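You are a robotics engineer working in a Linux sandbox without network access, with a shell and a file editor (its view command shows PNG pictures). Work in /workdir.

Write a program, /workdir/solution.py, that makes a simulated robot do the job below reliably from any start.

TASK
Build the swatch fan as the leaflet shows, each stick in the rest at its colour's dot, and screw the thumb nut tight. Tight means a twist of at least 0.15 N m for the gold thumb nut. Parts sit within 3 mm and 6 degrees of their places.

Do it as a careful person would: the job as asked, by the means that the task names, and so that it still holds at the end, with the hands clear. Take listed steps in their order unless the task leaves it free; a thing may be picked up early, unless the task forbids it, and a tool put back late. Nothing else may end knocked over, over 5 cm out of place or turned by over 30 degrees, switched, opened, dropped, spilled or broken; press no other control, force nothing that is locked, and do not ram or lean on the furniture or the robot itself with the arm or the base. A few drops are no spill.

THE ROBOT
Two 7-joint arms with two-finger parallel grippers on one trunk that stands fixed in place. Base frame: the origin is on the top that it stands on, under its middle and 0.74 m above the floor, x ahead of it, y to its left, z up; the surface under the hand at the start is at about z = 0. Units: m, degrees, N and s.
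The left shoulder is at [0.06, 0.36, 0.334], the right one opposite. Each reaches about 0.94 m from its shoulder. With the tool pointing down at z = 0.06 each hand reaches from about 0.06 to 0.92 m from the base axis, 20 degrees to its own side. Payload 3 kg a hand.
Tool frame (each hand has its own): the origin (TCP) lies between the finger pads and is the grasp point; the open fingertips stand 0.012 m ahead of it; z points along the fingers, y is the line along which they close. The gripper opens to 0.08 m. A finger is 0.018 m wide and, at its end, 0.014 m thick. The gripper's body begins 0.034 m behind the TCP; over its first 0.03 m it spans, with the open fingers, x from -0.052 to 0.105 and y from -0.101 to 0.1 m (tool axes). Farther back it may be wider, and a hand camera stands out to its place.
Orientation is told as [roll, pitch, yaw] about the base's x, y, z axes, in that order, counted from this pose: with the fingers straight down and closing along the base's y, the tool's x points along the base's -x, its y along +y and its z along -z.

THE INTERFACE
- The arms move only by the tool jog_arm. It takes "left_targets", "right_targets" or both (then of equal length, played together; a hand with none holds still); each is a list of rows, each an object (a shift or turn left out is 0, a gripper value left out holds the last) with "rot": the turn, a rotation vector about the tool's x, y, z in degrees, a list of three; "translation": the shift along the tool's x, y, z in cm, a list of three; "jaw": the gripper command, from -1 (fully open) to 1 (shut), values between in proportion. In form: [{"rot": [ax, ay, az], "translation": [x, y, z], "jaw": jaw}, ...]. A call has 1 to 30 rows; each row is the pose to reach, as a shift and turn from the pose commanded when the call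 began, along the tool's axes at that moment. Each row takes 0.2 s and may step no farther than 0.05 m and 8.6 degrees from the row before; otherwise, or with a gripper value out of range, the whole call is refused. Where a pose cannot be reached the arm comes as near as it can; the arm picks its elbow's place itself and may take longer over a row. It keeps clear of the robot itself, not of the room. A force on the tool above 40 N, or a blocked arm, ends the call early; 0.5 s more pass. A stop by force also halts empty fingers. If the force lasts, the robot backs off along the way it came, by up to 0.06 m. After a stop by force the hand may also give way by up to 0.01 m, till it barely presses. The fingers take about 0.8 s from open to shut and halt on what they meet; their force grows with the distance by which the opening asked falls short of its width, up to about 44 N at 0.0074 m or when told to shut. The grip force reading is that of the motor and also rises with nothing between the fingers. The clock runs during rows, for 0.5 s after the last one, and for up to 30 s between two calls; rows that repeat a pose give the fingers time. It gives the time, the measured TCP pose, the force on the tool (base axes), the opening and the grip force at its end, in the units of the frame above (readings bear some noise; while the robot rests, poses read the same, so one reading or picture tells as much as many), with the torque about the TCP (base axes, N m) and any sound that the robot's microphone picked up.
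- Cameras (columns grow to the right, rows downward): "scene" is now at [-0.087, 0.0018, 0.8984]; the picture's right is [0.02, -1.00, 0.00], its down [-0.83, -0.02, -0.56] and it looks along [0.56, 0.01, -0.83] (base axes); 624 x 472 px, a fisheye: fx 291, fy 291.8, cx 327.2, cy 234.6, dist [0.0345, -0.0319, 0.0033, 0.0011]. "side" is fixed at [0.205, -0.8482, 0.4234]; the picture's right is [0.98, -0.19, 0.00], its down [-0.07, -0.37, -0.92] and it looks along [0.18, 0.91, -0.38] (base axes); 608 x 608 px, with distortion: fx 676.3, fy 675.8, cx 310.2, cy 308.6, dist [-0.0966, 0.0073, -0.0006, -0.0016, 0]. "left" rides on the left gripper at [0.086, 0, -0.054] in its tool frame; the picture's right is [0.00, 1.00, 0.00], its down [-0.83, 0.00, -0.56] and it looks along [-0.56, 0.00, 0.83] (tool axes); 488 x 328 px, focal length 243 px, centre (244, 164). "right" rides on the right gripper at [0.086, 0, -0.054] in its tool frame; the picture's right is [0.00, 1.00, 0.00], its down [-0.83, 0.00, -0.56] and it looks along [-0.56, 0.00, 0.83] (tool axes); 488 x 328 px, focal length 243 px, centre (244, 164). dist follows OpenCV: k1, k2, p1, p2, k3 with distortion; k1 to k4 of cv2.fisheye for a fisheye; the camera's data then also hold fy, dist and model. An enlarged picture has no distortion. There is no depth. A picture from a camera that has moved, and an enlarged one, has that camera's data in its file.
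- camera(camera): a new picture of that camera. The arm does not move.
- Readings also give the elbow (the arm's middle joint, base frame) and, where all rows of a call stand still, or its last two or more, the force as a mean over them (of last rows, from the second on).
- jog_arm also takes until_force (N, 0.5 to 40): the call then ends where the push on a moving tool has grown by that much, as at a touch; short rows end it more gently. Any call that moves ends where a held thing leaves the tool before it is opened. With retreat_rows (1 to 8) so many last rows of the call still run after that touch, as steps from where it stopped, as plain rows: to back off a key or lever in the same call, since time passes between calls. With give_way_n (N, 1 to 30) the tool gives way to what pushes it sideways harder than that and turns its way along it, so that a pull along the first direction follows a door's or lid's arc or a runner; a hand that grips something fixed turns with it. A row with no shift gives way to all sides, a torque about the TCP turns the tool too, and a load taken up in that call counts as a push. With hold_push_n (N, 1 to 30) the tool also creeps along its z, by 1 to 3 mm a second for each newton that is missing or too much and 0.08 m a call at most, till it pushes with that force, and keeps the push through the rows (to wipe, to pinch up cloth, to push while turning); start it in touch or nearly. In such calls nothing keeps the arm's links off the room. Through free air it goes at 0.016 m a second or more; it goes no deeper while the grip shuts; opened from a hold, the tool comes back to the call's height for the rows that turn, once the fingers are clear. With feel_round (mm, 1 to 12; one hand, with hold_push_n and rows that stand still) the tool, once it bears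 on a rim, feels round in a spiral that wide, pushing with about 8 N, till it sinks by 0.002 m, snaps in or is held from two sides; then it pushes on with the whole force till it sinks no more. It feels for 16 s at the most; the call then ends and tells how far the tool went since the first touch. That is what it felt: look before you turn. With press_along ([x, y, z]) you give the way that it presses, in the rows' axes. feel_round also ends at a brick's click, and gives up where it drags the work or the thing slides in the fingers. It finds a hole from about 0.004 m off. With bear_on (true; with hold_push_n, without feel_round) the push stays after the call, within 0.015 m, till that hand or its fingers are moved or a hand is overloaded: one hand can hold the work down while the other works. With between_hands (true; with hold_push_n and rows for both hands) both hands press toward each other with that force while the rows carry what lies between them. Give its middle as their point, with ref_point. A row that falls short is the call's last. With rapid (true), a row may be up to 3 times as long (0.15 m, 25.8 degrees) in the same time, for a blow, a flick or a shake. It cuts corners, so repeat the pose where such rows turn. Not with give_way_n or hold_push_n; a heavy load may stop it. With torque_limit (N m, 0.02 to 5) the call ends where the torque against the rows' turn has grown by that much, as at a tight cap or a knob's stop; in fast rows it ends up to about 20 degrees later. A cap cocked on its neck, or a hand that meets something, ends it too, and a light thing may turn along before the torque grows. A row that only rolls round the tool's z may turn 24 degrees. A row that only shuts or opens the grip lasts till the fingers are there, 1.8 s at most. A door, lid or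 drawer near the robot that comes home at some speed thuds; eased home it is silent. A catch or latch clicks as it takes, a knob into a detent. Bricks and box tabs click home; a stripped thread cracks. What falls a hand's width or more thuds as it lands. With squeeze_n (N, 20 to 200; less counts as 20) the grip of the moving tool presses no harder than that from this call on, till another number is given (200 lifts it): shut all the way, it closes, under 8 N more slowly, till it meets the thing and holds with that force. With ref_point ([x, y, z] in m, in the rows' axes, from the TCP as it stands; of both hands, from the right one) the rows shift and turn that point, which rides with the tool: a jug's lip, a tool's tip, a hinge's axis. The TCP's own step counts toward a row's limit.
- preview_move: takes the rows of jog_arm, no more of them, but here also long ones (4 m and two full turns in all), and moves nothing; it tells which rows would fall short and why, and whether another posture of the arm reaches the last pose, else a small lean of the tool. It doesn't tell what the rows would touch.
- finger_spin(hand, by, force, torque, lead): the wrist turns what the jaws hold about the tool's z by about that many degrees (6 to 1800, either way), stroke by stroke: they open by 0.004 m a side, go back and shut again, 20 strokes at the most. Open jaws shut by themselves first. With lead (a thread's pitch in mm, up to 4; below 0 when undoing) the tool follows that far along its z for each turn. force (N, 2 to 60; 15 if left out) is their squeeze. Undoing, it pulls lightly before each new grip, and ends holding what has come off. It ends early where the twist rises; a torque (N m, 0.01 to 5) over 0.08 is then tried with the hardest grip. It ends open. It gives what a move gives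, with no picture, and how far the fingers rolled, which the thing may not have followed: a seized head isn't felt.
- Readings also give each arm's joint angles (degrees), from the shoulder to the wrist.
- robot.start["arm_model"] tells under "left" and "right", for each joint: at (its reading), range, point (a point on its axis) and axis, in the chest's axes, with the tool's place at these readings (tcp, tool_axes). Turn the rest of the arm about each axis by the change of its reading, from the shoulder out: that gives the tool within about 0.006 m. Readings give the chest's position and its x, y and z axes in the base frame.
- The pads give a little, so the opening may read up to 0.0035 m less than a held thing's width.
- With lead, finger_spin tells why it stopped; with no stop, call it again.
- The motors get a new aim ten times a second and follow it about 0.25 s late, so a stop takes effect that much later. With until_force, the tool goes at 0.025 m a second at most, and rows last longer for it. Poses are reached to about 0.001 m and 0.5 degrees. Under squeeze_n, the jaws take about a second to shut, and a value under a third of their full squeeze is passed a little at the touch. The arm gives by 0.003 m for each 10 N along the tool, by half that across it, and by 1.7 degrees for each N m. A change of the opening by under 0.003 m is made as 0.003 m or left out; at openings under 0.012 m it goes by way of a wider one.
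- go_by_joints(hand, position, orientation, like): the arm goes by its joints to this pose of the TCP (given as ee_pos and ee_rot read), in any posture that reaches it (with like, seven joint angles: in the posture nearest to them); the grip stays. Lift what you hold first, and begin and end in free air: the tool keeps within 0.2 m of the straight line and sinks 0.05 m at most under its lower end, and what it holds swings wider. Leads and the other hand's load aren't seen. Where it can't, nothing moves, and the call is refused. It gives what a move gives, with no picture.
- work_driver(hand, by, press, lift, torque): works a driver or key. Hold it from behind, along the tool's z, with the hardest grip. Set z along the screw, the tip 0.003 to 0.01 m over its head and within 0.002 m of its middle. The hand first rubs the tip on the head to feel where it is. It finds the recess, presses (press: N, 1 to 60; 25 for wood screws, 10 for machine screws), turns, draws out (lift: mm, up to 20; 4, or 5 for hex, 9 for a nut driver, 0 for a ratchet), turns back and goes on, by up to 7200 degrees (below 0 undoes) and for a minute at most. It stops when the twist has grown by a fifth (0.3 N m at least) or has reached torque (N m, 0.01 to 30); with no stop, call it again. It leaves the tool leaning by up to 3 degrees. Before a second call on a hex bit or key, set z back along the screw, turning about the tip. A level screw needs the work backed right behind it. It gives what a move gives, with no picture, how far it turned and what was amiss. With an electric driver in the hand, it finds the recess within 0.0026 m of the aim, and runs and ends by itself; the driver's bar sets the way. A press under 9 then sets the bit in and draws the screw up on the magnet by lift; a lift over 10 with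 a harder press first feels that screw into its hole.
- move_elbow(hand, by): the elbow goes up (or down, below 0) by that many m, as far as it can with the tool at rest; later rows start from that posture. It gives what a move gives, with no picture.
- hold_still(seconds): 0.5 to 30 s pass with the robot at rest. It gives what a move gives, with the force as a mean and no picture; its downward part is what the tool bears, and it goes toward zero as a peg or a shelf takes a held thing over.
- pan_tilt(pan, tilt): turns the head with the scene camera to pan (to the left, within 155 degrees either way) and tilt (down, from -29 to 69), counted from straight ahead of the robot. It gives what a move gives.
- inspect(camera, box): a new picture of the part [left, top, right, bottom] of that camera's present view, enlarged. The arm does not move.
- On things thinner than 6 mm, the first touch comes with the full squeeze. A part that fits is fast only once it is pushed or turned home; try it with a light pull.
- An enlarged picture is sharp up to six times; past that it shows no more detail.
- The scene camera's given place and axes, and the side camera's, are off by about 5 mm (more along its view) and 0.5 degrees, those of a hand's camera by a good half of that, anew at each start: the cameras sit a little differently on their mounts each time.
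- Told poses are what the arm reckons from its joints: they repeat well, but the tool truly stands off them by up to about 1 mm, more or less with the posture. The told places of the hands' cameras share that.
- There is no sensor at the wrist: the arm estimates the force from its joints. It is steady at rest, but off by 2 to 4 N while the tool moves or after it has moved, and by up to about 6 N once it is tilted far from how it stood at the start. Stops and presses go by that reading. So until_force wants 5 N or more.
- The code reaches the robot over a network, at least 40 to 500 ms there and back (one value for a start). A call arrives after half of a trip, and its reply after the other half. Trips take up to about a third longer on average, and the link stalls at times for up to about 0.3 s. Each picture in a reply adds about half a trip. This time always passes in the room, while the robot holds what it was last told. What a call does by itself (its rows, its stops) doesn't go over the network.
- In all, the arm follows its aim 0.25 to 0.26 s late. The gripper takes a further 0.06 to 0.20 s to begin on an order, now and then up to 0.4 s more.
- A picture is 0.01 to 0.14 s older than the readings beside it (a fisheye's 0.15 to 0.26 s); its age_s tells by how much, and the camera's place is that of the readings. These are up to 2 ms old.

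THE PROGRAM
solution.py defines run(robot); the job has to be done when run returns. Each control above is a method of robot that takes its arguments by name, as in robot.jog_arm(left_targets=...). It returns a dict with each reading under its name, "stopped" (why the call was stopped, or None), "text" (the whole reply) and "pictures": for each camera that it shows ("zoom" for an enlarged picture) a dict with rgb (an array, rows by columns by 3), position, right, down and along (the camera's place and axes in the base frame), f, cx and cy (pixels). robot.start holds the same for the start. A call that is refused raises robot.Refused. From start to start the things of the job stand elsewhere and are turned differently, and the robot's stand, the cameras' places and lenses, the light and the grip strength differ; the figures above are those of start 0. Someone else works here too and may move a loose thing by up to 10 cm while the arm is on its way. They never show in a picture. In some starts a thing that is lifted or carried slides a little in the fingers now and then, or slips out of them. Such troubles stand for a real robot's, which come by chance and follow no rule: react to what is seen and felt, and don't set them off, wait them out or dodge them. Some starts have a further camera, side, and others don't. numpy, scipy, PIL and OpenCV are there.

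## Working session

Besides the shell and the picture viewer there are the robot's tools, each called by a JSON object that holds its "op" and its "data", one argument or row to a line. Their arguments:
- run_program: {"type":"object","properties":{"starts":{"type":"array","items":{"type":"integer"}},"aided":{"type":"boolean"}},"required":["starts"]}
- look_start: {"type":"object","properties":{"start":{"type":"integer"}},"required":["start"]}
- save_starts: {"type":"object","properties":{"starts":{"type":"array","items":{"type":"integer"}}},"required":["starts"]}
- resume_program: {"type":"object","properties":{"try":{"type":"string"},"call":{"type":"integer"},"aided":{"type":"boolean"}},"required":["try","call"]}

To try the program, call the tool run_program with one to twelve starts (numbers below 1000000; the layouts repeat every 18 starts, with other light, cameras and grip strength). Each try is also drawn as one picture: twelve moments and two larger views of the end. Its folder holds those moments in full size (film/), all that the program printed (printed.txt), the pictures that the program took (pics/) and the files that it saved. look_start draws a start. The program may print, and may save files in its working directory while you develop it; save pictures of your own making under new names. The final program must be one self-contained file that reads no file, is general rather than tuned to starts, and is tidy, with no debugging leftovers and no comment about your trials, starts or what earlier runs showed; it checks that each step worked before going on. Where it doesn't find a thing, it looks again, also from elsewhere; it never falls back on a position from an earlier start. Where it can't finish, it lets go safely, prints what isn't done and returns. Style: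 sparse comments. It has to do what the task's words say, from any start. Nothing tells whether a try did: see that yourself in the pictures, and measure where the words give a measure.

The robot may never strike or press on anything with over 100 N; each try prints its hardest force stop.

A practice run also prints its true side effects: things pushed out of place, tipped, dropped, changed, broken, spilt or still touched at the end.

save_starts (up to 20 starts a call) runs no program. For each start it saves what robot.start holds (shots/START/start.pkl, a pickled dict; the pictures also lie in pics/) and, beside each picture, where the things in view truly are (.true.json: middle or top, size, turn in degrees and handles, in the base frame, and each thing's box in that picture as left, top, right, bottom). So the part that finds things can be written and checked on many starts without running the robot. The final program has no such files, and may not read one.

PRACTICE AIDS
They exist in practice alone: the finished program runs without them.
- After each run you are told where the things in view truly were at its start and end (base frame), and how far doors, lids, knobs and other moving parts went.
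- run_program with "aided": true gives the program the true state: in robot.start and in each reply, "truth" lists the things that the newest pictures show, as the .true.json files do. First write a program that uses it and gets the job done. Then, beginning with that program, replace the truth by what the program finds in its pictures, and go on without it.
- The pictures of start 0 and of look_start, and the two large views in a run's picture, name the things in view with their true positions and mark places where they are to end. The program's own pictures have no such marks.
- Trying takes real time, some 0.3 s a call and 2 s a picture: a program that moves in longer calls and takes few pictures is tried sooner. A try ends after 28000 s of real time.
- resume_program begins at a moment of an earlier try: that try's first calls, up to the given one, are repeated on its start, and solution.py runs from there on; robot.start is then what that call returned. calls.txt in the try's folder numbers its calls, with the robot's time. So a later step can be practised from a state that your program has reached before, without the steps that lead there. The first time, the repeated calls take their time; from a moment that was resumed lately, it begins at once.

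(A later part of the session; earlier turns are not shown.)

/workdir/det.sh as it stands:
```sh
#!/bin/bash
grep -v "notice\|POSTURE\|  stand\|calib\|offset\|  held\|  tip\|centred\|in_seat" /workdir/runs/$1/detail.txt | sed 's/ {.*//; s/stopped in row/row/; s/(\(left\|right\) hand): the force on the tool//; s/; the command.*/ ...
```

{"op": "run_program", "data": {
  "starts": [3,4,5,6,7,11,13,15]
}}

```text
start 3: the program ran to its end; ended at 739 s after 332 calls; force stops 1, the hardest at 40 N; side effects: none; picture: runs/035_start3/film.png
truly, at the start (base frame, m): swatch stand middle [0.316, -0.042, 0.028], turned -84.0 degrees; purple display stick middle [0.324, 0.211, 0.019], turned -93.0 degrees; blue display stick middle [0.285, -0.303, 0.019], turned -89.0 degrees; teal display stick middle [0.286, -0.345, 0.019], turned -89.0 degrees; green display stick middle [0.328, 0.294, 0.019], turned -93.0 degrees; yellow display stick middle [0.322, 0.169, 0.019], turned -93.0 degrees; orange display stick middle [0.285, -0.261, 0.019], turned -89.0 degrees; red display stick middle [0.326, 0.252, 0.019], turned -93.0 degrees; gold thumb nut middle [0.275, -0.381, 0.015], turned 102.0 degrees; swatch fan leaflet middle [0.562, -0.161, 0.133], turned -86.0 degrees; parts board middle [0.286, -0.324, 0.009], turned -89.0 degrees
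truly, at the end (base frame, m): swatch stand middle [0.317, -0.043, 0.028], turned -84.0 degrees; purple display stick middle [0.273, 0.01, 0.026], turned -9.0 degrees; blue display stick middle [0.297, -0.088, 0.016], turned -46.0 degrees; teal display stick middle [0.286, -0.345, 0.019], turned -89.0 degrees; green display stick middle [0.328, 0.294, 0.019], turned -93.0 degrees; yellow display stick middle [0.322, 0.169, 0.019], turned -93.0 degrees; orange display stick middle [0.285, -0.261, 0.019], turned -89.0 degrees; red display stick middle [0.326, 0.252, 0.019], turned -93.0 degrees; gold thumb nut middle [0.275, -0.381, 0.015], turned 102.0 degrees; swatch fan leaflet middle [0.562, -0.161, 0.133], turned -86.0 degrees; purple towel middle [0.368, 0.464, 0.023], its own corners [[0.29, 0.528, 0.003], [0.362, 0.411, 0.002], [0.479, 0.407, 0.003], [0.334, 0.546, 0.011]], 25% lying open; parts board middle [0.326, 0.231, 0.009], turned -93.0 degrees; parts board middle [0.286, -0.324, 0.009], turned -89.0 degrees
TEST DROP purple call 34 0.88 [261. -20. 111.  70.]
purple stick: let go for the test
put back 81
TEST DROP blue call 124 0.77 [ 253. -116.  108.   43.]
blue stick: let go for the test
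blue stick: the fingertip did not land on the blue stick
blue stick: the fingertip did not land on the blue stick
blue stick: the fingertip did not land on the blue stick
blue stick: the fingertip did not land on the blue stick
blue stick: the fingertip did not land on the blue stick
blue stick: the fingertip did not land on the blue stick
blue stick: the fingertip did not land on the blue stick
blue stick: the fingertip did not land on the blue stick
blue stick: the fingertip did not land on the blue stick
blue stick: the fingertip did not land on the blue stick
blue stick: the fingertip did not land on the blue stick
blue stick: the fingertip did not land on the blue stick
blue stick: the fingertip did not land on the blue stick
Not done: the blue stick is not in place, nor what comes after it.
END t 739.1 calls 332

start 4: the program ran to its end; ended at 1905 s after 981 calls; force stops 0; side effects: pressed on wallx+ with the arm or base; picture: runs/035_start4/film.png
truly, at the start (base frame, m): swatch stand middle [0.334, -0.05, 0.028], turned -84.0 degrees; purple display stick middle [0.294, 0.216, 0.019], turned -86.0 degrees; blue display stick middle [0.308, -0.295, 0.019], turned -92.0 degrees; teal display stick middle [0.306, -0.337, 0.019], turned -92.0 degrees; green display stick middle [0.288, 0.3, 0.019], turned -86.0 degrees; yellow display stick middle [0.297, 0.174, 0.019], turned -86.0 degrees; orange display stick middle [0.31, -0.253, 0.019], turned -92.0 degrees; red display stick middle [0.291, 0.258, 0.019], turned -86.0 degrees; gold thumb nut middle [0.3, -0.379, 0.015], turned 88.0 degrees; swatch fan leaflet middle [0.573, -0.032, 0.133], turned -89.0 degrees; parts board middle [0.308, -0.316, 0.009], turned -92.0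 degrees
truly, at the end (base frame, m): swatch stand middle [0.334, -0.05, 0.028], turned -84.0 degrees; purple display stick middle [0.59, 0.314, 0.002], turned 151.0 degrees; blue display stick middle [0.308, -0.295, 0.019], turned -92.0 degrees; teal display stick middle [0.306, -0.337, 0.019], turned -92.0 degrees; green display stick middle [0.288, 0.3, 0.019], turned -86.0 degrees; yellow display stick middle [0.297, 0.174, 0.019], turned -86.0 degrees; orange display stick middle [0.31, -0.253, 0.019], turned -92.0 degrees; red display stick middle [0.291, 0.258, 0.019], turned -86.0 degrees; gold thumb nut middle [0.3, -0.379, 0.015], turned 88.0 degrees; purple towel middle [0.368, 0.464, 0.023], its own corners [[0.29, 0.528, 0.003], [0.362, 0.411, 0.002], [0.479, 0.407, 0.003], [0.334, 0.546, 0.011]], 25% lying open; swatch fan leaflet middle [0.573, -0.032, 0.133], turned -89.0 degrees; parts board middle [0.308, -0.316, 0.009], turned -92.0 degrees; parts board middle [0.294, 0.237, 0.009], turned -86.0 degrees
TEST DROP purple call 34 0.81 [272. -11. 111.  67.]
purple stick: let go for the test
turned over 102
purple stick: the left arm did not get to its goal
     TEXT heard: thud | hardest press of base, trunk or arm so far: 151 N | stops so far: 2 | stopped (left hand): the held thing left the tool; the commanded pose is now the measured one
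purple stick: the left arm did not get to its goal
purple stick: the purple was not found
purple stick: the purple was not found
purple stick: the purple was not found
purple stick: the purple was not found
purple stick: the purple was not found
purple stick: the purple was not found
purple stick: the purple was not found
purple stick: the purple was not found
purple stick: the purple was not found
purple stick: the purple was not found
purple stick: the purple was not found
Not done: the purple stick is not in place, nor what comes after it.
END t 1904.5 calls 981

start 5: the program ran to its end; ended at 2479 s after 1356 calls; force stops 1, the hardest at 40 N; side effects: none; picture: runs/035_start5/film.png
truly, at the start (base frame, m): swatch stand middle [0.322, 0.115, 0.028], turned -93.0 degrees; purple display stick middle [0.339, 0.358, 0.019], turned -91.0 degrees; blue display stick middle [0.299, -0.132, 0.019], turned -89.0 degrees; teal display stick middle [0.3, -0.174, 0.019], turned -89.0 degrees; green display stick middle [0.341, 0.442, 0.019], turned -91.0 degrees; yellow display stick middle [0.338, 0.316, 0.019], turned -91.0 degrees; orange display stick middle [0.299, -0.09, 0.019], turned -89.0 degrees; red display stick middle [0.34, 0.4, 0.019], turned -91.0 degrees; gold thumb nut middle [0.296, -0.216, 0.015], turned 91.0 degrees; swatch fan leaflet middle [0.546, 0.028, 0.133], turned -93.0 degrees; parts board middle [0.34, 0.379, 0.009], turned -91.0 degrees; parts board middle [0.3, -0.153, 0.009], turned -89.0 degrees; purple towel middle [0.368, 0.614, 0.023], its own corners [[0.29, 0.678, 0.003], [0.362, 0.561, 0.002], [0.479, 0.557, 0.003], [0.333, 0.696, 0.011]], 25% lying open
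truly, at the end (base frame, m): swatch stand middle [0.323, 0.117, 0.028], turned -93.0 degrees; purple display stick middle [0.289, 0.175, 0.026], turned -18.0 degrees; blue display stick middle [0.31, 0.163, 0.029], turned -43.0 degrees; teal display stick middle [0.325, 0.142, 0.032], turned -68.0 degrees; green display stick middle [0.329, 0.117, 0.035], turned -93.0 degrees; yellow display stick middle [0.323, 0.092, 0.038], turned -118.0 degrees; orange display stick middle [0.306, 0.072, 0.041], turned -143.0 degrees; red display stick middle [0.283, 0.062, 0.044], turned -168.0 degrees; gold thumb nut middle [0.294, -0.09, 0.015], turned -10.0 degrees; parts board middle [0.34, 0.379, 0.009], turned -91.0 degrees; swatch fan leaflet middle [0.546, 0.028, 0.133], turned -93.0 degrees; purple towel middle [0.368, 0.614, 0.023], its own corners [[0.29, 0.678, 0.003], [0.362, 0.561, 0.002], [0.479, 0.557, 0.003], [0.333, 0.696, 0.011]], 25% lying open
     TEXT right joints allow a turn about the tool's z of: [60.0, -290.0] | heard: thud
TEST DROP purple call 39 0.03 [279. 353. 111.   1.]
purple stick: let go for the test
put back 85
     TEXT right joints allow a turn about the tool's z of: [90.0, -240.0] | heard: thud
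TEST DROP blue call 132 0.31 [250. -58. 109.  15.]
blue stick: let go for the test
blue stick: the fingers did not close on the blue
put back 195
TEST DROP teal call 248 0.28 [265. -98. 109.   6.]
teal stick: let go for the test
teal stick: the fingers did not get round the teal stick
turned over 332
put back 341
TEST DROP green call 400 0.73 [282. 207. 108.  -3.]
green stick: let go for the test
put back 458
TEST DROP yellow call 513 0.88 [276. 147. 111. -25.]
yellow stick: let go for the test
yellow stick: no fingertip reaches the yellow stick
yellow stick: no fingertip reaches the yellow stick
put back 610
TEST DROP orange call 663 0.35 [244. -15. 111. -18.]
orange stick: let go for the test
orange stick: the fingertip did not land on the orange stick
turned over 745
put back 752
     TEXT left joints allow a turn about the tool's z of: [200.0, -120.0] | heard: thud | stops so far: 1, the hardest at 40 N
TEST DROP red call 816 0.06 [281. 388. 108.  -6.]
red stick: let go for the test
put back 858
TEST DROP nut call 912 0.93 [279.  97. 115.  56.]
nut: let go for the test
put back 963
TEST DROP nut call 990 0.11 [296. -69. 113. -16.]
nut: let go for the test
nut: the nut lies too near another thing for this hold
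nut: the fingers did not get round the nut
nut: the fingers did not get round the nut
nut: the fingers did not get round the nut
nut: the fingers did not get round the nut
nut: the fingers did not get round the nut
nut: the fingers did not get round the nut
put back 1187
nut: the fingers did not get round the nut
put back 1248
nut: the nut is not where it was
nut: the fingers did not get round the nut
nut: the fingers did not get round the nut
nut: the fingers did not get round the nut
Not done: the nut is not in place, nor what comes after it.
END t 2478.9 calls 1356

start 6: the program ran to its end; ended at 2434 s after 1384 calls; force stops 0; side effects: none; picture: runs/035_start6/film.png
truly, at the start (base frame, m): swatch stand middle [0.186, -0.002, 0.028], turned -94.0 degrees; purple display stick middle [0.249, 0.24, 0.019], turned -95.0 degrees; blue display stick middle [0.275, -0.243, 0.019], turned -94.0 degrees; teal display stick middle [0.272, -0.285, 0.019], turned -94.0 degrees; green display stick middle [0.257, 0.324, 0.019], turned -95.0 degrees; yellow display stick middle [0.245, 0.198, 0.019], turned -95.0 degrees; orange display stick middle [0.278, -0.201, 0.019], turned -94.0 degrees; red display stick middle [0.253, 0.282, 0.019], turned -95.0 degrees; gold thumb nut middle [0.265, -0.326, 0.015], turned 86.0 degrees; swatch fan leaflet middle [0.527, 0.003, 0.133], turned -91.0 degrees; parts board middle [0.274, -0.264, 0.009], turned -94.0 degrees
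truly, at the end (base frame, m): swatch stand middle [0.186, -0.001, 0.028], turned -94.0 degrees; purple display stick middle [0.153, 0.059, 0.026], turned -19.0 degrees; blue display stick middle [0.175, 0.046, 0.029], turned -44.0 degrees; teal display stick middle [0.189, 0.025, 0.032], turned -69.0 degrees; green display stick middle [0.193, -0.001, 0.035], turned -94.0 degrees; yellow display stick middle [0.185, -0.026, 0.038], turned -119.0 degrees; orange display stick middle [0.169, -0.045, 0.041], turned -144.0 degrees; red display stick middle [0.145, -0.055, 0.044], turned -169.0 degrees; gold thumb nut middle [0.273, -0.201, 0.015], turned -170.0 degrees; purple towel middle [0.318, 0.514, 0.023], its own corners [[0.24, 0.578, 0.003], [0.312, 0.461, 0.002], [0.429, 0.457, 0.003], [0.283, 0.596, 0.011]], 25% lying open; swatch fan leaflet middle [0.527, 0.003, 0.133], turned -91.0 degrees
     TEXT right joints allow a turn about the tool's z of: [80.0, -310.0] | heard: thud
TEST DROP purple call 38 0.16 [172. 206. 111.   8.]
purple stick: let go for the test
put back 85
     TEXT right joints allow a turn about the tool's z of: [100.0, -230.0] | heard: thud
TEST DROP blue call 133 0.5 [ 215. -120.  109.   21.]
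blue stick: let go for the test
turned over 200
put back 208
TEST DROP teal call 265 0.79 [156. -67. 111.  15.]
teal stick: let go for the test
put back 300
     TEXT right joints allow a turn about the tool's z of: [60.0, -310.0] | heard: thud
TEST DROP green call 357 0.2 [187. 279. 110.  -4.]
green stick: let go for the test
turned over 411
put back 419
     TEXT right joints allow a turn about the tool's z of: [40.0, -330.0] | heard: thud
TEST DROP yellow call 473 0.38 [164. 135. 113. -14.]
yellow stick: let go for the test
turned over 524
put back 532
     TEXT left joints allow a turn about the tool's z of: [300.0, -80.0] | heard: thud
TEST DROP orange call 578 0.43 [ 172. -114.  111.  -25.]
orange stick: let go for the test
turned over 629
put back 637
TEST DROP red call 691 0.86 [172.  43. 108. -69.]
red stick: let go for the test
put back 721
     TEXT left joints allow a turn about the tool's z of: [70.0, -70.0] | heard: thud
TEST DROP nut call 772 0.28 [ 206. -258.  114.  -12.]
nut: let go for the test
put back 813
     TEXT left joints allow a turn about the tool's z of: [170.0, -230.0] | heard: thud
TEST DROP nut call 849 0.26 [ 232. -157.  114.   -0.]
nut: let go for the test
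nut: the nut lies too near another thing for this hold
put back 919
nut: the nut is not seen in the fingers
put back 960
nut: the nut is not seen in the fingers
put back 1006
nut: the nut is not seen in the fingers
put back 1045
nut: the nut is not seen in the fingers
put back 1091
nut: the nut is not seen in the fingers
put back 1126
nut: the nut is not seen in the fingers
put back 1172
nut: the nut is not seen in the fingers
put back 1212
nut: the nut is not seen in the fingers
put back 1262
nut: the nut is not seen in the fingers
put back 1297
nut: the nut is not seen in the fingers
put back 1344
nut: the nut is not seen in the fingers
put back 1380
Not done: the nut is not in place, nor what comes after it.
END t 2434.0 calls 1384

start 7: the program ran to its end; ended at 3459 s after 1764 calls; force stops 0; side effects: none; picture: runs/035_start7/film.png
truly, at the start (base frame, m): swatch stand middle [0.274, 0.102, 0.028], turned 104.0 degrees; purple display stick middle [0.319, 0.348, 0.019], turned -89.0 degrees; blue display stick middle [0.309, -0.139, 0.019], turned -90.0 degrees; teal display stick middle [0.309, -0.181, 0.019], turned -90.0 degrees; green display stick middle [0.317, 0.432, 0.019], turned -89.0 degrees; yellow display stick middle [0.32, 0.307, 0.019], turned -89.0 degrees; orange display stick middle [0.309, -0.097, 0.019], turned -90.0 degrees; red display stick middle [0.318, 0.39, 0.019], turned -89.0 degrees; gold thumb nut middle [0.305, -0.223, 0.015], turned 90.0 degrees; swatch fan leaflet middle [0.598, 0.115, 0.133], turned -83.0 degrees; parts board middle [0.319, 0.37, 0.009], turned -89.0 degrees; parts board middle [0.31, -0.16, 0.009], turned -90.0 degrees
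truly, at the end (base frame, m): swatch stand middle [0.274, 0.101, 0.028], turned 105.0 degrees; purple display stick middle [0.324, 0.056, 0.026], turned 179.0 degrees; blue display stick middle [0.3, 0.062, 0.029], turned 155.0 degrees; teal display stick middle [0.28, 0.077, 0.032], turned 130.0 degrees; green display stick middle [0.269, 0.1, 0.035], turned 105.0 degrees; yellow display stick middle [0.267, 0.125, 0.038], turned 80.0 degrees; orange display stick middle [0.276, 0.149, 0.041], turned 55.0 degrees; red display stick middle [0.296, 0.166, 0.044], turned 29.0 degrees; gold thumb nut middle [0.347, 0.044, 0.027], turned 92.0 degrees; swatch fan leaflet middle [0.598, 0.115, 0.133], turned -83.0 degrees; parts board middle [0.319, 0.37, 0.009], turned -89.0 degrees; purple towel middle [0.368, 0.614, 0.023], its own corners [[0.29, 0.678, 0.003], [0.362, 0.561, 0.002], [0.479, 0.557, 0.003], [0.334, 0.696, 0.011]], 25% lying open
TEST DROP purple call 37 0.52 [280. 258. 106. -47.]
purple stick: let go for the test
put back 85
TEST DROP blue call 137 0.21 [255. -71. 110. -25.]
blue stick: let go for the test
put back 168
TEST DROP teal call 228 0.07 [ 249. -150.  111.  -11.]
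teal stick: let go for the test
put back 259
     TEXT left joints allow a turn about the tool's z of: [190.0, -140.0] | heard: thud
TEST DROP green call 307 0.57 [331. 326. 105. -93.]
green stick: let go for the test
put back 339
TEST DROP yellow call 392 0.36 [275. 190. 111.  62.]
yellow stick: let go for the test
put back 423
     TEXT right joints allow a turn about the tool's z of: [70.0, -250.0] | heard: thud
TEST DROP orange call 475 0.03 [250. -95. 111.   4.]
orange stick: let go for the test
put back 504
     TEXT right joints allow a turn about the tool's z of: [130.0, -240.0] | heard: thud
TEST DROP red call 553 0.5 [290. 254. 111.  60.]
red stick: let go for the test
put back 585
TEST DROP nut call 644 0.46 [327. -68. 115. 111.]
nut: let go for the test
nut: the nut was not found
nut: the nut was not found
nut: the nut was not found
nut: the nut was not found
nut: the nut was not found
nut: the nut was not found
nut: the nut was not found
nut: the nut was not found
nut: the nut was not found
nut: the nut was not found
nut: the nut was not found
nut: the nut was not found
nut: the nut was not found
Not done: the nut is not in place, nor what comes after it.
END t 3458.7 calls 1764

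start 11: the program ran to its end; ended at 1244 s after 704 calls; force stops 0; side effects: none; picture: runs/035_start11/film.png
truly, at the start (base frame, m): swatch stand middle [0.294, -0.046, 0.028], turned -86.0 degrees; purple display stick middle [0.301, 0.213, 0.019], turned -92.0 degrees; blue display stick middle [0.305, -0.283, 0.019], turned -87.0 degrees; teal display stick middle [0.307, -0.325, 0.019], turned -87.0 degrees; green display stick middle [0.304, 0.297, 0.019], turned -92.0 degrees; yellow display stick middle [0.3, 0.171, 0.019], turned -92.0 degrees; orange display stick middle [0.303, -0.241, 0.019], turned -87.0 degrees; red display stick middle [0.303, 0.255, 0.019], turned -92.0 degrees; gold thumb nut middle [0.267, -0.37, 0.015], turned -162.0 degrees; swatch fan leaflet middle [0.573, -0.06, 0.133], turned -75.0 degrees; parts board middle [0.307, -0.304, 0.009], turned -87.0 degrees; parts board middle [0.303, 0.234, 0.009], turned -92.0 degrees
truly, at the end (base frame, m): swatch stand middle [0.294, -0.046, 0.028], turned -86.0 degrees; purple display stick middle [0.252, 0.009, 0.026], turned -11.0 degrees; blue display stick middle [0.276, -0.002, 0.029], turned -36.0 degrees; teal display stick middle [0.307, -0.284, 0.023], turned -159.0 degrees; green display stick middle [0.304, 0.297, 0.019], turned -92.0 degrees; yellow display stick middle [0.3, 0.171, 0.019], turned -92.0 degrees; orange display stick middle [0.303, -0.241, 0.019], turned -87.0 degrees; red display stick middle [0.303, 0.255, 0.019], turned -92.0 degrees; gold thumb nut middle [0.267, -0.37, 0.015], turned -162.0 degrees; purple towel middle [0.368, 0.464, 0.023], its own corners [[0.29, 0.528, 0.003], [0.362, 0.411, 0.002], [0.479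, 0.407, 0.003], [0.334, 0.546, 0.011]], 25% lying open; swatch fan leaflet middle [0.573, -0.06, 0.133], turned -75.0 degrees; parts board middle [0.307, -0.304, 0.009], turned -87.0 degrees; parts board middle [0.303, 0.234, 0.009], turned -92.0 degrees
     TEXT right joints allow a turn about the tool's z of: [130.0, -280.0] | heard: thud
TEST DROP purple call 35 0.46 [234.  89. 111.  35.]
purple stick: let go for the test
put back 81
TEST DROP blue call 133 0.92 [252. -70. 109.  50.]
blue stick: let go for the test
put back 175
blue stick: the blue stick does not lie face up on the rails
turned over 241
put back 252
TEST DROP teal call 319 0.88 [252. -90. 111.  25.]
teal stick: let go for the test
teal stick: the right arm did not get to its goal
teal stick: the teal was not found
teal stick: the teal was not found
put back 549
teal stick: the teal is not where it was
teal stick: the teal is not where it was
teal stick: the teal is not where it was
teal stick: the teal is not where it was
teal stick: the teal is not where it was
teal stick: the teal is not where it was
teal stick: the teal is not where it was
teal stick: the teal is not where it was
teal stick: the teal is not where it was
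teal stick: the teal is not where it was
Not done: the teal stick is not in place, nor what comes after it.
END t 1244.0 calls 704

start 13: the program ran to its end; ended at 1104 s after 521 calls; force stops 1, the hardest at 40 N; side effects: none; picture: runs/035_start13/film.png
truly, at the start (base frame, m): swatch stand middle [0.326, -0.03, 0.028], turned -90.0 degrees; purple display stick middle [0.315, 0.205, 0.019], turned -87.0 degrees; blue display stick middle [0.323, -0.288, 0.019], turned -86.0 degrees; teal display stick middle [0.326, -0.33, 0.019], turned -86.0 degrees; green display stick middle [0.311, 0.289, 0.019], turned -87.0 degrees; yellow display stick middle [0.317, 0.163, 0.019], turned -87.0 degrees; orange display stick middle [0.32, -0.246, 0.019], turned -86.0 degrees; red display stick middle [0.313, 0.247, 0.019], turned -87.0 degrees; gold thumb nut middle [0.325, -0.372, 0.015], turned 94.0 degrees; swatch fan leaflet middle [0.594, -0.104, 0.133], turned -98.0 degrees; parts board middle [0.325, -0.309, 0.009], turned -86.0 degrees
truly, at the end (base frame, m): swatch stand middle [0.326, -0.03, 0.028], turned -90.0 degrees; purple display stick middle [0.287, 0.222, 0.02], turned -51.0 degrees; blue display stick middle [0.332, -0.319, 0.019], turned -87.0 degrees; teal display stick middle [0.333, -0.359, 0.019], turned -87.0 degrees; green display stick middle [0.311, 0.289, 0.019], turned -87.0 degrees; yellow display stick middle [0.317, 0.163, 0.019], turned -87.0 degrees; orange display stick middle [0.33, -0.278, 0.019], turned -87.0 degrees; red display stick middle [0.313, 0.248, 0.019], turned -87.0 degrees; gold thumb nut middle [0.33, -0.402, 0.015], turned 92.0 degrees; swatch fan leaflet middle [0.594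, -0.104, 0.133], turned -98.0 degrees; purple towel middle [0.368, 0.464, 0.023], its own corners [[0.29, 0.528, 0.003], [0.362, 0.411, 0.002], [0.479, 0.407, 0.003], [0.334, 0.546, 0.011]], 25% lying open; parts board middle [0.332, -0.339, 0.009], turned -87.0 degrees; parts board middle [0.315, 0.226, 0.009], turned -87.0 degrees
TEST DROP purple call 33 0.55 [259.  67. 111.  43.]
purple stick: let go for the test
put back 76
purple stick: the right hand did not get to its goal
turned over 150
purple stick: the left hand did not get to its goal
     TEXT heard: thud | stops so far: 1, the hardest at 40 N | stopped (left hand): the held thing left the tool; the commanded pose is now the measured one
purple stick: the left arm did not get to its goal
purple stick: the fingers did not get round the purple stick
purple stick: the fingers did not get round the purple stick
purple stick: the fingers did not get round the purple stick
purple stick: the fingers did not get round the purple stick
purple stick: the left hand did not get to its goal
purple stick: the purple was not found
purple stick: the purple was not found
purple stick: the left arm did not get to its goal
purple stick: the fingers did not close on the purple
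purple stick: the fingers did not close on the purple
Not done: the purple stick is not in place, nor what comes after it.
END t 1104.3 calls 521

start 15: the program ran to its end; ended at 1587 s after 956 calls; force stops 0; side effects: none; picture: runs/035_start15/film.png
truly, at the start (base frame, m): swatch stand middle [0.271, 0.003, 0.028], turned -92.0 degrees; purple display stick middle [0.26, 0.26, 0.019], turned -84.0 degrees; blue display stick middle [0.267, -0.243, 0.019], turned -91.0 degrees; teal display stick middle [0.266, -0.285, 0.019], turned -91.0 degrees; green display stick middle [0.251, 0.343, 0.019], turned -84.0 degrees; yellow display stick middle [0.264, 0.218, 0.019], turned -84.0 degrees; orange display stick middle [0.268, -0.201, 0.019], turned -91.0 degrees; red display stick middle [0.255, 0.301, 0.019], turned -84.0 degrees; gold thumb nut middle [0.261, -0.327, 0.015], turned 89.0 degrees; swatch fan leaflet middle [0.548, 0.003, 0.133], turned -85.0 degrees
truly, at the end (base frame, m): swatch stand middle [0.271, 0.003, 0.028], turned -92.0 degrees; purple display stick middle [0.236, 0.062, 0.026], turned -17.0 degrees; blue display stick middle [0.258, 0.05, 0.029], turned -42.0 degrees; teal display stick middle [0.272, 0.028, 0.032], turned -67.0 degrees; green display stick middle [0.278, 0.003, 0.035], turned -92.0 degrees; yellow display stick middle [0.271, -0.021, 0.038], turned -117.0 degrees; orange display stick middle [0.255, -0.042, 0.041], turned -142.0 degrees; red display stick middle [0.232, -0.053, 0.044], turned -168.0 degrees; gold thumb nut middle [0.094, -0.24, 0.007], turned 145.0 degrees; purple towel middle [0.318, 0.514, 0.023], its own corners [[0.24, 0.578, 0.003], [0.312, 0.461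, 0.002], [0.429, 0.457, 0.003], [0.283, 0.596, 0.011]], 25% lying open; swatch fan leaflet middle [0.548, 0.003, 0.133], turned -85.0 degrees
TEST DROP purple call 38 0.74 [212.  66. 110.  56.]
purple stick: let go for the test
put back 84
TEST DROP blue call 132 0.66 [216. -94. 111.  30.]
blue stick: let go for the test
put back 167
     TEXT left joints allow a turn about the tool's z of: [320.0, -80.0] | heard: thud
TEST DROP teal call 219 0.35 [ 212. -192.  111.    7.]
teal stick: let go for the test
turned over 284
put back 292
TEST DROP green call 339 0.05 [198. 326. 108.   6.]
green stick: let go for the test
green stick: the right hand did not get to its goal
put back 400
TEST DROP yellow call 449 0.58 [213.  95. 111. -13.]
yellow stick: let go for the test
put back 478
     TEXT left joints allow a turn about the tool's z of: [310.0, -90.0] | heard: thud
TEST DROP orange call 532 0.13 [ 208. -173.  111.   -8.]
orange stick: let go for the test
put back 563
     TEXT left joints allow a turn about the tool's z of: [220.0, -110.0] | heard: thud
TEST DROP red call 608 0.04 [196. 290. 108.  -7.]
red stick: let go for the test
put back 642
TEST DROP nut call 697 0.31 [ 219. -246.  114.   57.]
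nut: let go for the test
nut: the left arm did not get to its goal
nut: the left arm did not get to its goal
nut: the left arm did not get to its goal
nut: the left arm did not get to its goal
nut: the left arm did not get to its goal
nut: the left arm did not get to its goal
nut: the left arm did not get to its goal
nut: the left arm did not get to its goal
nut: the left arm did not get to its goal
nut: the left arm did not get to its goal
nut: the left arm did not get to its goal
nut: the left arm did not get to its goal
nut: the left arm did not get to its goal
Not done: the nut is not in place, nor what comes after it.
END t 1586.7 calls 956
```

```bash
cd /workdir; grep -v "notice\|  stand\|calib\|offset\|  held\|  tip" runs/035_start4/detail.txt | head -40 | cut -c1-260; sed -n 84,112p runs/035_start4/calls.txt | cut -c1-200
```

```text
CHOOSE purple right 0 {'l12': 12.8, 'l22': 9.1, 'l30': 9.4, 'r0': 0.0, 'r12': 0.4, 'r22': 0.8, 'r30': 1.1}
   stick 24 [234.62 210.61  19.96   4.32   0.97   0.33]
   stick 26 [234.85 210.37  19.33   4.33   0.42   0.18]
   stick 28 [234.7  210.23  19.22   4.36   0.18  -0.01]
   pinch 30 10.3 26.6
TEST DROP purple call 34 0.81 [272. -11. 111.  67.]
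purple stick: let go for the test
  # POSTURE 49 left [ 74.   2. -13. 144.   5.  35.  60.] [ 52.   0.   9. 144.   4.  37.  61.]
CHOOSE purple view right 0 {'l0': 10.5, 'l180': 2.0, 'r0': 0.0, 'r180': 3.7}
   stick 66 [ 306.1    -8.04   15.61   76.56    2.38 -179.52]
   settled 66 [306.18  -7.74  14.    76.54   0.   179.97] True
CHOOSE purple right 0/60 {'l0/60': 9.1, 'r0/60': 1.3, 'l0/70': 9.6, 'r0/70': 1.7, 'l0/78': 10.1, 'r0/78': 1.9, 'l0/86': 10.6, 'r0/86': 2.2, 'l0/112': 12.1, 'r0/112': 2.5, 'l12/86': 5.4, 'r12/86': 4.0, 'l12/112': 6.2, 'r12/112': 4.8}
   settled 69 [306.19  -7.84  14.    76.56  -0.   179.73] True
   settled 71 [ 306.35   -7.76   14.     76.59    0.   -179.7 ] True
   pinch 74 10.0 26.6
turned over 102
  # POSTURE 106 left [105.  33. -44. 156.  45.  68.  21.] [ 70.  -0. -21. 163.  16.  71.  46.]
  # 107 go_by_joints REFUSED it found no way there; nothing moved
  # 109 go_by_joints REFUSED it found no way there; nothing moved
  # 110 jog_arm left 199.9 [0.2105, 0.2564, 0.1143] [21.5, 16.2, 16.7]  F [1.7, -1.0, 0.1] 0.0103 26.9 stopped in row 4 (left hand): the arm was blocked (forearm on something outside); the commanded pose is now the measured one
purple stick: the left arm did not get to its goal
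  # 112 go_by_joints REFUSED it found no way there; nothing moved
  # SHORT 113 left [134.36 303.65 114.3   24.08  31.86  45.77] [164.28 285.8  114.    20.2   26.2   35.3 ] [ 96.4 -37.5 -77.5 173.  -37.4  74.1  78.9]
  # 114 go_by_joints REFUSED it found no way there; nothing moved
  # SHORT 115 left [104.14 330.33 114.3   38.83  33.51  60.14] [164.28 285.8  114.    20.2   26.2   35.3 ] [ 96.4 -37.5 -77.5 173.  -37.5  74.1  79. ]
  # 116 go_by_joints REFUSED it found no way there; nothing moved
  # SHORT 117 left [119.79 328.92 114.3   42.07  27.93  52.42] [164.28 285.8  114.    20.2   26.2   35.3 ] [ 96.4 -37.5 -77.5 173.  -37.5  74.1  79. ]
  # 118 go_by_joints REFUSED it found no way there; nothing moved
  # 119 jog_arm left 209.4 [0.1705, 0.2766, 0.1144] [33.7, 23.8, 22.1]  F [2.0, -1.9, -0.3] 0.0103 26.2 stopped in row 3 (left hand): the arm was blocked (forearm on something outside); the commanded pose is now the measured one
CHOOSE purple view right 0 {'l0': 11.1, 'l180': 2.0, 'r0': 0.0, 'r180': 4.5}
  # 148 go_by_joints REFUSED it found no way there; nothing moved
  # SHORT 149 right [340.   238.83 307.12   0.72  -0.39  -0.31] [339.54 302.08 278.4    0.5   -0.4   -0.2 ] [65.3 33.6  2.5 78.2 -1.9 68.2 67.6]
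  # 171 go_by_joints left 314.2 [0.5535, 0.282, 0.327] [-0.2, 0.3, 0.1] [5.9, -7.6, 3.0, 128.1, 0.7, 59.8, 8.5] F [1.3, 1.3, 0.2] 0.0 18.4 stopped (left hand): the held thing left the tool; the commanded pose is now the measured one
     TEXT heard: thud | hardest press of base, trunk or arm so far: 151 N | stops so far: 2 | stopped (left hand): the held thing left the tool; the commanded pose is now the measured one
purple stick: the left arm did not get to its goal
  # SHORT 172 left [554.18 282.   327.     0.1    0.3   -0.2 ] [553.58 276.8  326.5   -0.3    0.3   -0.3 ] [  6.3  -7.6   3.1 128.1   0.9  59.7   8.6]
  # 195 go_by_joints REFUSED it found no way there; nothing moved
  # SHORT 196 right [340.   238.34 306.79   0.73  -0.41  -0.32] [340.14 300.68 278.8    0.6   -0.2   -0.2 ] [65.3 33.4  2.4 78.4 -1.7 68.3 67.3]
  # 229 go_by_joints REFUSED it found no way there; nothing moved
  # SHORT 230 right [340.   238.04 305.98  91.05   0.28  -0.67] [340.34 297.48 278.6  119.1    0.4   -0.6 ] [ 65.6  32.5   2.   80.   -1.9  67.3 -51.1]
84 151.2 s go_by_joints
85 153.0 s go_by_joints
86 154.8 s go_by_joints
87 157.2 s jog_arm
88 160.8 s jog_arm
89 162.8 s jog_arm
90 164.5 s jog_arm
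91 166.9 s jog_arm
92 169.3 s jog_arm
93 171.1 s go_by_joints
94 172.9 s go_by_joints
95 174.7 s go_by_joints
96 176.2 s go_by_joints
97 178.3 s go_by_joints
98 180.1 s go_by_joints
99 181.9 s go_by_joints
100 183.7 s go_by_joints
101 185.2 s go_by_joints
102 187.4 s go_by_joints
103 189.9 s go_by_joints
104 191.7 s go_by_joints
105 193.4 s go_by_joints
106 195.5 s go_by_joints
107 198.1 s jog_arm
108 199.9 s jog_arm
109 201.5 s jog_arm
110 203.6 s jog_arm
111 204.8 s jog_arm
112 206.0 s jog_arm
```

```bash
cd /workdir && grep -v "notice\|  stand\|calib\|offset\|  held\|  tip" runs/035_start13/detail.txt | head -70 | sed 's/; the command.*//' | cut -c1-230
```

```text
CHOOSE purple right 0 {'l0': 18.0, 'l12': 3.3, 'l22': 4.7, 'l30': 5.6, 'r0': 0.0, 'r12': 0.4, 'r22': 0.7, 'r30': 1.0}
   stick 24 [254.52 201.58  22.83   2.55   2.41   0.24]
   stick 26 [254.66 201.59  20.92   2.65   1.03  -0.02]
   stick 28 [254.75 201.52  20.36   2.68   0.31   0.6 ]
   pinch 30 10.3 24.0
TEST DROP purple call 33 0.55 [259.  67. 111.  43.]
purple stick: let go for the test
CHOOSE purple view right 0 {'l0': 0.8, 'l180': 2.8, 'r0': 0.0, 'r180': 2.0}
   stick 62 [259.02  66.76  21.76  42.66   2.25  -0.  ]
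   settled 62 [259.02  66.76  21.76  42.66   2.25  -0.  ] False
CHOOSE purple right 0/60 {'l0/30': 4.2, 'r0/30': 3.2, 'l0/40': 3.9, 'r0/40': 2.9, 'l0/50': 3.6, 'r0/50': 2.5, 'l0/60': 1.6, 'r0/60': 0.5, 'l0/70': 1.9, 'r0/70': 0.8, 'l0/78': 2.1, 'r0/78': 1.1, 'l0/86': 2.2, 'r0/86': 1.2, 'l12/30'
   settled 65 [259.13  66.67  21.44  42.52   2.    -0.33] False
   settled 67 [259.75  66.79  17.15  42.54  -1.5   -0.38] True
   pinch 70 10.0 23.8
put back 76
CHOOSE purple right 12 {'l0': 18.3, 'l12': 3.5, 'l22': 4.7, 'l30': 5.5, 'r0': 0.0, 'r12': 0.4, 'r22': 0.7, 'r30': 1.0}
   stick 79 [255.44 201.13  24.25   2.65   3.54   1.46]
   stick 81 [255.04 201.31  21.88   2.69   1.58   1.41]
   stick 83 [255.15 201.03  20.95   2.65   0.71   0.35]
   pinch 85 10.200000000000001 23.6
  # 91 jog_arm right 168.4 [0.2753, 0.0427, 0.0758] [0.0, 11.5, 75.3]  F [-0.9, 1.7, 1.7] 0.0 18.8 stopped in row 5 (right hand): the held thing left the tool
purple stick: the right hand did not get to its goal
CHOOSE purple view right 0 {'l0': 9.2, 'l180': 3.9, 'r0': 0.0, 'r180': 2.0}
   stick 106 [ 194.31   -2.08    6.29   75.72    2.65 -179.15]
   settled 106 [194.81  -0.86   0.    75.79   0.   179.91] True
CHOOSE purple drag right (112, 0, 90)/(30, 45) {'l(112, 0, 90)/(30, 45)': 10.5, 'l(112, 0, 270)/(30, 45)': 10.5, 'l(90, 0, 180)/(30, 45)': 6.8, 'l(90, 0, 270)/(30, 45)': 6.8, 'l(112, 0, 90)/(60, 45)': 11.0, 'l(112, 0, 270)/(60, 45
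  # 110 jog_arm right 215.5 [0.2225, 0.1083, 0.0165] [0.0, 0.1, 165.7]  F [1.1, 0.7, 2.1] 0.0 18.5 stopped in row 14 (right hand): the force on the tool changed by as much as was asked
  # 111 jog_arm right 218.0 [0.2078, 0.1322, 0.0168] [0.2, 0.2, 165.7]  F [1.9, 0.0, 3.2] 0.0038 0.0 stopped in row 9 (right hand): the force on the tool passed its limit at 40 N (the readings are from after the stop)
CHOOSE purple view right 0 {'l0': 10.9, 'l180': 10.5, 'r0': 0.0, 'r180': 2.0}
   stick 114 [210.93   9.48   0.65  89.96   0.93 172.45]
   settled 114 [210.83   9.45   0.    90.14   0.   177.72] True
CHOOSE purple right 0/78 {'l0/78': 11.3, 'r0/78': 1.9, 'l0/86': 12.8, 'r0/86': 2.2}
   settled 117 [210.65   9.47   0.    90.25   0.   179.83] True
   settled 119 [ 210.89    9.17    0.     90.28    0.   -179.46] True
   pinch 122 10.0 23.8
turned over 150
  # SHORT 155 left [299.7  203.62  55.04   2.68   0.     0.  ] [299.63 203.23  73.1    2.7    0.    -0.1 ] [104.5  -4.3 -81.4 173.7 -31.5   8.1  57.1]
purple stick: the left hand did not get to its goal
  # SHORT 159 left [299.7  203.62  55.04   2.68   0.     0.  ] [299.63 203.13  72.9    2.7    0.    -0.1 ] [105.1  -4.3 -81.9 173.7 -31.3   8.   57. ]
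CHOOSE purple view right 0 {'l0': 7.3, 'l180': 6.2, 'r0': 0.0, 'r180': 6.1}
  # 189 go_by_joints REFUSED it found no way there; nothing moved
  # SHORT 190 right [340.   240.04 307.65   0.78  -0.51  -0.31] [340.13 300.5  280.5    0.4   -0.5   -0.1 ] [65.1 33.2  2.7 78.6 -2.1 68.1 67.7]
  # 223 go_by_joints REFUSED it found no way there; nothing moved
  # SHORT 224 right [340.   240.33 306.9   91.29   0.53  -0.85] [340.03 296.4  280.8  117.3    0.3   -0.5 ] [ 65.7  32.4   1.7  79.9  -1.6  67.6 -49.5]
  # 232 go_by_joints left 467.1 [0.3095, -0.1821, 0.2158] [0.1, 0.0, -161.7] [63.0, 16.0, 2.4, 115.5, -0.9, 48.4, -95.8] F [-0.1, 0.5, 1.0] 0.0 17.0 stopped (left hand): the held thing left the tool
     TEXT heard: thud | stops so far: 1, the hardest at 40 N | stopped (left hand): the held thing left the tool
purple stick: the left arm did not get to its goal
CHOOSE purple view left 0 {'l0': 0.0, 'l180': 2.0, 'r0': 11.1, 'r180': 13.1}
   stick 248 [ 359.75 -153.29    6.05 -149.96    2.15   -0.76]
   settled 248 [ 359.45 -153.3     3.   -149.89    0.      0.44] True
CHOOSE purple drag left (60, 0, 270)/(60, 90) {'l(60, 0, 270)/(60, 90)': 1.2, 'l(90, 0, 270)/(60, 90)': 1.2, 'l(60, 8, 270)/(60, 90)': 2.2, 'l(112, -8, 180)/(60, 90)': 2.5, 'l(30, 8, 270)/(90, 0)': 3.0, 'l(30, 8, 270)/(60, 90)': 4
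  # 252 jog_arm left 515.6 [0.3087, -0.1832, 0.0155] [0.1, -0.1, 120.1]  F [-0.1, 0.8, -0.1] 0.0 18.5 stopped in row 16 (left hand): the force on the tool changed by as much as was asked
CHOOSE purple view left 0 {'l0': 0.0, 'l180': 2.0, 'r0': 9.4, 'r180': 11.4}
   stick 256 [ 393.74 -212.94    3.78 -164.99    0.9     1.11]
   settled 256 [ 393.73 -213.04    3.   -165.05    0.     -0.01] True
CHOOSE purple left 0/70 {'l0/20': 14.2, 'r0/20': 15.8, 'l0/30': 8.2, 'r0/30': 11.2, 'l0/40': 4.1, 'r0/40': 8.8, 'l0/50': 1.9, 'r0/50': 8.6, 'l0/60': 11.3, 'l0/70': 1.7, 'r0/70': 13.5, 'l0/78': 11.9, 'l0/86': 2.2, 'l0/112': 3.1}
   settled 259 [ 393.65 -212.93    3.   -165.02    0.      0.16] True
   settled 261 [ 393.76 -212.62    3.   -165.      0.      0.15] True
  # 262 jog_arm left 541.8 [0.3263, -0.2313, 0.0203] [0.1, 0.0, -165.0]  F [0.0, 0.6, 0.5] 0.0161 0.6 stopped in row 22 (left hand): the force on the tool changed by as much as was asked
purple stick: the fingers did not get round the purple stick
CHOOSE purple view left 0 {'l0': 0.0, 'l180': 2.0, 'r0': 9.0, 'r180': 11.0}
   stick 265 [ 393.57 -213.04    4.51 -164.99    1.28    0.99]
   settled 265 [ 393.42 -213.08    3.   -164.99    0.      0.24] True
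CHOOSE purple left 0/50 {'l0/20': 14.0, 'r0/20': 15.7, 'l0/30': 8.1, 'r0/30': 11.1, 'l0/40': 4.0, 'r0/40': 8.7, 'l0/50': 1.9, 'r0/50': 8.6, 'l0/60': 11.3, 'l0/70': 11.7, 'l0/78': 11.9, 'l0/86': 2.2, 'l0/112': 3.1}
   settled 268 [ 393.63 -213.01    3.   -165.03    0.      0.39] True
   settled 270 [ 393.66 -212.71    3.   -165.      0.      0.17] True
  # 271 jog_arm left 561.4 [0.3463, -0.2261, 0.0202] [0.1, 0.0, -165.0]  F [-0.5, 1.3, 2.1] 0.016 0.1 stopped in row 20 (left hand): the force on the tool changed by as much as was asked
purple stick: the fingers did not get round the purple stick
CHOOSE purple view left 180 {'l0': 0.0, 'l180': 2.0, 'r0': 9.1, 'r180': 11.1}
   stick 275 [ 396.04 -212.22   -0.14 -164.94    2.72    0.01]
```

```bash
cd /workdir && grep "notice" runs/035_start13/detail.txt | head -4 | cut -c1-330; grep -n "CHOOSE purple drag left" runs/035_start13/detail.txt | head -1 | cut -c1-500;  for s in 3 11; do echo == $s; ./det.sh 035_start$s | grep -v "REFUSED\|SHORT" | tail -n +14 | head -75 | cut -c1-140 | awk 'NR>0' | (if [ $s = 3 ]; then sed -n 1,22p; else sed -n 30,75p; fi); done
```

```text
   notice 6 {'purple': [255, 197, 3], 'yellow': [257, 155, 3], 'stand': [267, -37, 0]}
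   notice 7 {'purple': [255, 197, 3], 'yellow': [257, 155, 3], 'stand': [267, -37, 0], 'green': [248, 280, 3], 'red': [252, 239, 3], 'orange': [250, 194, 92]}
   notice 8 {'purple': [255, 197, 3], 'yellow': [257, 155, 3], 'stand': [267, -37, 0], 'green': [248, 280, 3], 'red': [252, 239, 3], 'orange': [250, 194, 92], 'blue': [264, -302, 5], 'teal': [266, -343, 5], 'nut': [324, -380, 0]}
   notice 9 {'purple': [255, 197, 3], 'yellow': [257, 155, 3], 'stand': [267, -37, 0], 'green': [248, 280, 3], 'red': [252, 239, 3], 'orange': [250, 194, 92], 'blue': [264, -302, 5], 'teal': [266, -343, 5], 'nut': [324, -380, 0]}
94:CHOOSE purple drag left (60, 0, 270)/(60, 90) {'l(60, 0, 270)/(60, 90)': 1.2, 'l(90, 0, 270)/(60, 90)': 1.2, 'l(60, 8, 270)/(60, 90)': 2.2, 'l(112, -8, 180)/(60, 90)': 2.5, 'l(30, 8, 270)/(90, 0)': 3.0, 'l(30, 8, 270)/(60, 90)': 4.6, 'l(0, 8, 270)/(90, 0)': 6.0, 'l(0, 8, 270)/(120, 0)': 6.5, 'l(112, 0, 180)/(120, 315)': 16.6, 'l(112, -8, 180)/(120, 315)': 17.6, 'l(112, 0, 270)/(30, 0)': 19.8, 'r(60, 0, 270)/(60, 90)': 10.6, 'r(60, 8, 270)/(60, 90)': 11.8, 'r(30, 8, 270)/(90, 0)': 6.2, 'r(30, 
== 3
   pinch 74 15.6 33.1
put back 81
CHOOSE purple right 12
   stick 84 [265.16 213.59  21.83  -3.     1.64  -3.28]
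   stick 86 [264.8  213.43  20.68  -3.04   0.66  -2.85]
   stick 88 [264.63 213.39  20.47  -3.05   0.45  -2.56]
   pinch 90 10.1 32.9
CHOOSE blue right 30
   stick 114 [ 226.37 -303.93   21.33    0.83    2.11    9.03]
   stick 116 [ 226.46 -304.13   20.77    0.85    0.91    8.31]
   stick 118 [ 226.4  -304.2    20.3     0.86    0.46    6.56]
   pinch 120 10.1 33.1
TEST DROP blue call 124 0.77 [ 253. -116.  108.   43.]
blue stick: let go for the test
CHOOSE blue view right 0
   stick 139 [ 248.5  -119.52   17.38   42.82    1.22   -3.35]
   settled 139 [ 248.37 -119.66   17.     42.73    0.     -1.5 ] True
CHOOSE blue drag left (0, 0, 270)/(30, 180)
  # 149 jog_arm left 265.2 [0.2481, -0.1205, 0.0292] [0.1, 0.1, -47.1]  F [-1.2, 2.0, 1.6] 0.0 16.6 row 16  changed by as much as was asked
blue stick: the fingertip did not land on the blue stick
CHOOSE blue view right 0
   stick 159 [ 248.31 -120.8    18.75   42.68    1.42   -2.97]
== 11
CHOOSE blue left 12
   stick 190 [ 243.1  -299.29   18.85    2.09    2.95 -179.12]
blue stick: the blue stick does not lie face up on the rails
CHOOSE blue view left 0
   stick 192 [ 242.69 -299.4    19.11    2.31    2.24 -179.92]
   settled 192 [ 243.03 -299.43   16.62    2.33    0.    179.68] True
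CHOOSE blue drag left (0, 0, 180)/(30, 135)
  # 199 jog_arm left 348.3 [0.2434, -0.2994, 0.0288] [0.1, 0.1, -177.7]  F [-0.9, 0.2, 2.5] 0.0 14.9 row 16  changed by as much as was asked
CHOOSE blue view left 0
   stick 204 [ 219.13 -279.48   18.03  -10.43    1.35  178.5 ]
   settled 204 [ 219.21 -279.45   16.62  -10.47    0.    178.59] True
CHOOSE blue left 0/70
   settled 207 [ 219.72 -279.48   16.62  -10.53   -0.   -179.46] True
   settled 209 [ 219.36 -279.57   16.62  -10.52    0.    179.78] True
   pinch 212 10.6 19.9
turned over 241
  # 250 jog_arm right 451.5 [0.2839, -0.2848, 0.027] [-0.1, -0.1, 2.7]  F [-0.6, 2.2, 1.3] 0.0099 20.4 row 16  changed by as much as was ask
put back 252
CHOOSE blue right 22
   stick 261 [ 249.66 -285.91   22.45    2.68    2.51   -0.11]
   stick 263 [ 249.51 -285.97   20.64    2.7     0.95    0.31]
   stick 265 [ 249.42 -286.03   20.13    2.72    0.43    0.75]
   pinch 267 10.200000000000001 19.8
CHOOSE teal left 0
   stick 309 [ 246.57 -327.98   21.24    2.5     1.21    0.32]
   stick 311 [ 246.54 -327.95   20.11    2.48    0.57   -0.43]
   stick 313 [ 246.69 -328.15   19.84    2.5     0.21    0.23]
   pinch 315 10.200000000000001 20.2
TEST DROP teal call 319 0.88 [252. -90. 111.  25.]
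teal stick: let go for the test
CHOOSE teal view right 0
   stick 334 [247.69 -78.54  21.7   23.07  -9.81   0.96]
   settled 334 [247.69 -78.54  21.7   23.07  -9.81   0.96] False
CHOOSE teal right 0/60
   settled 337 [247.68 -78.36  20.14  23.06 -11.72  -3.61] False
   settled 339 [248.05 -78.26  19.33  23.04 -12.33  -4.63] False
   pinch 342 9.9 20.3
teal stick: the right arm did not get to its goal
CHOOSE teal view right 0
teal stick: the teal was not found
  # 450 jog_arm right 781.9 [0.3054, -0.2828, 0.0604] [-0.3, 0.4, 2.6]  F [-0.8, 2.0, -0.1] 0.0026 20.1 row 7  changed by as much as was ask
teal stick: the teal was not found
put back 549
CHOOSE teal left 12
teal stick: the teal is not where it was
CHOOSE teal right 30
```

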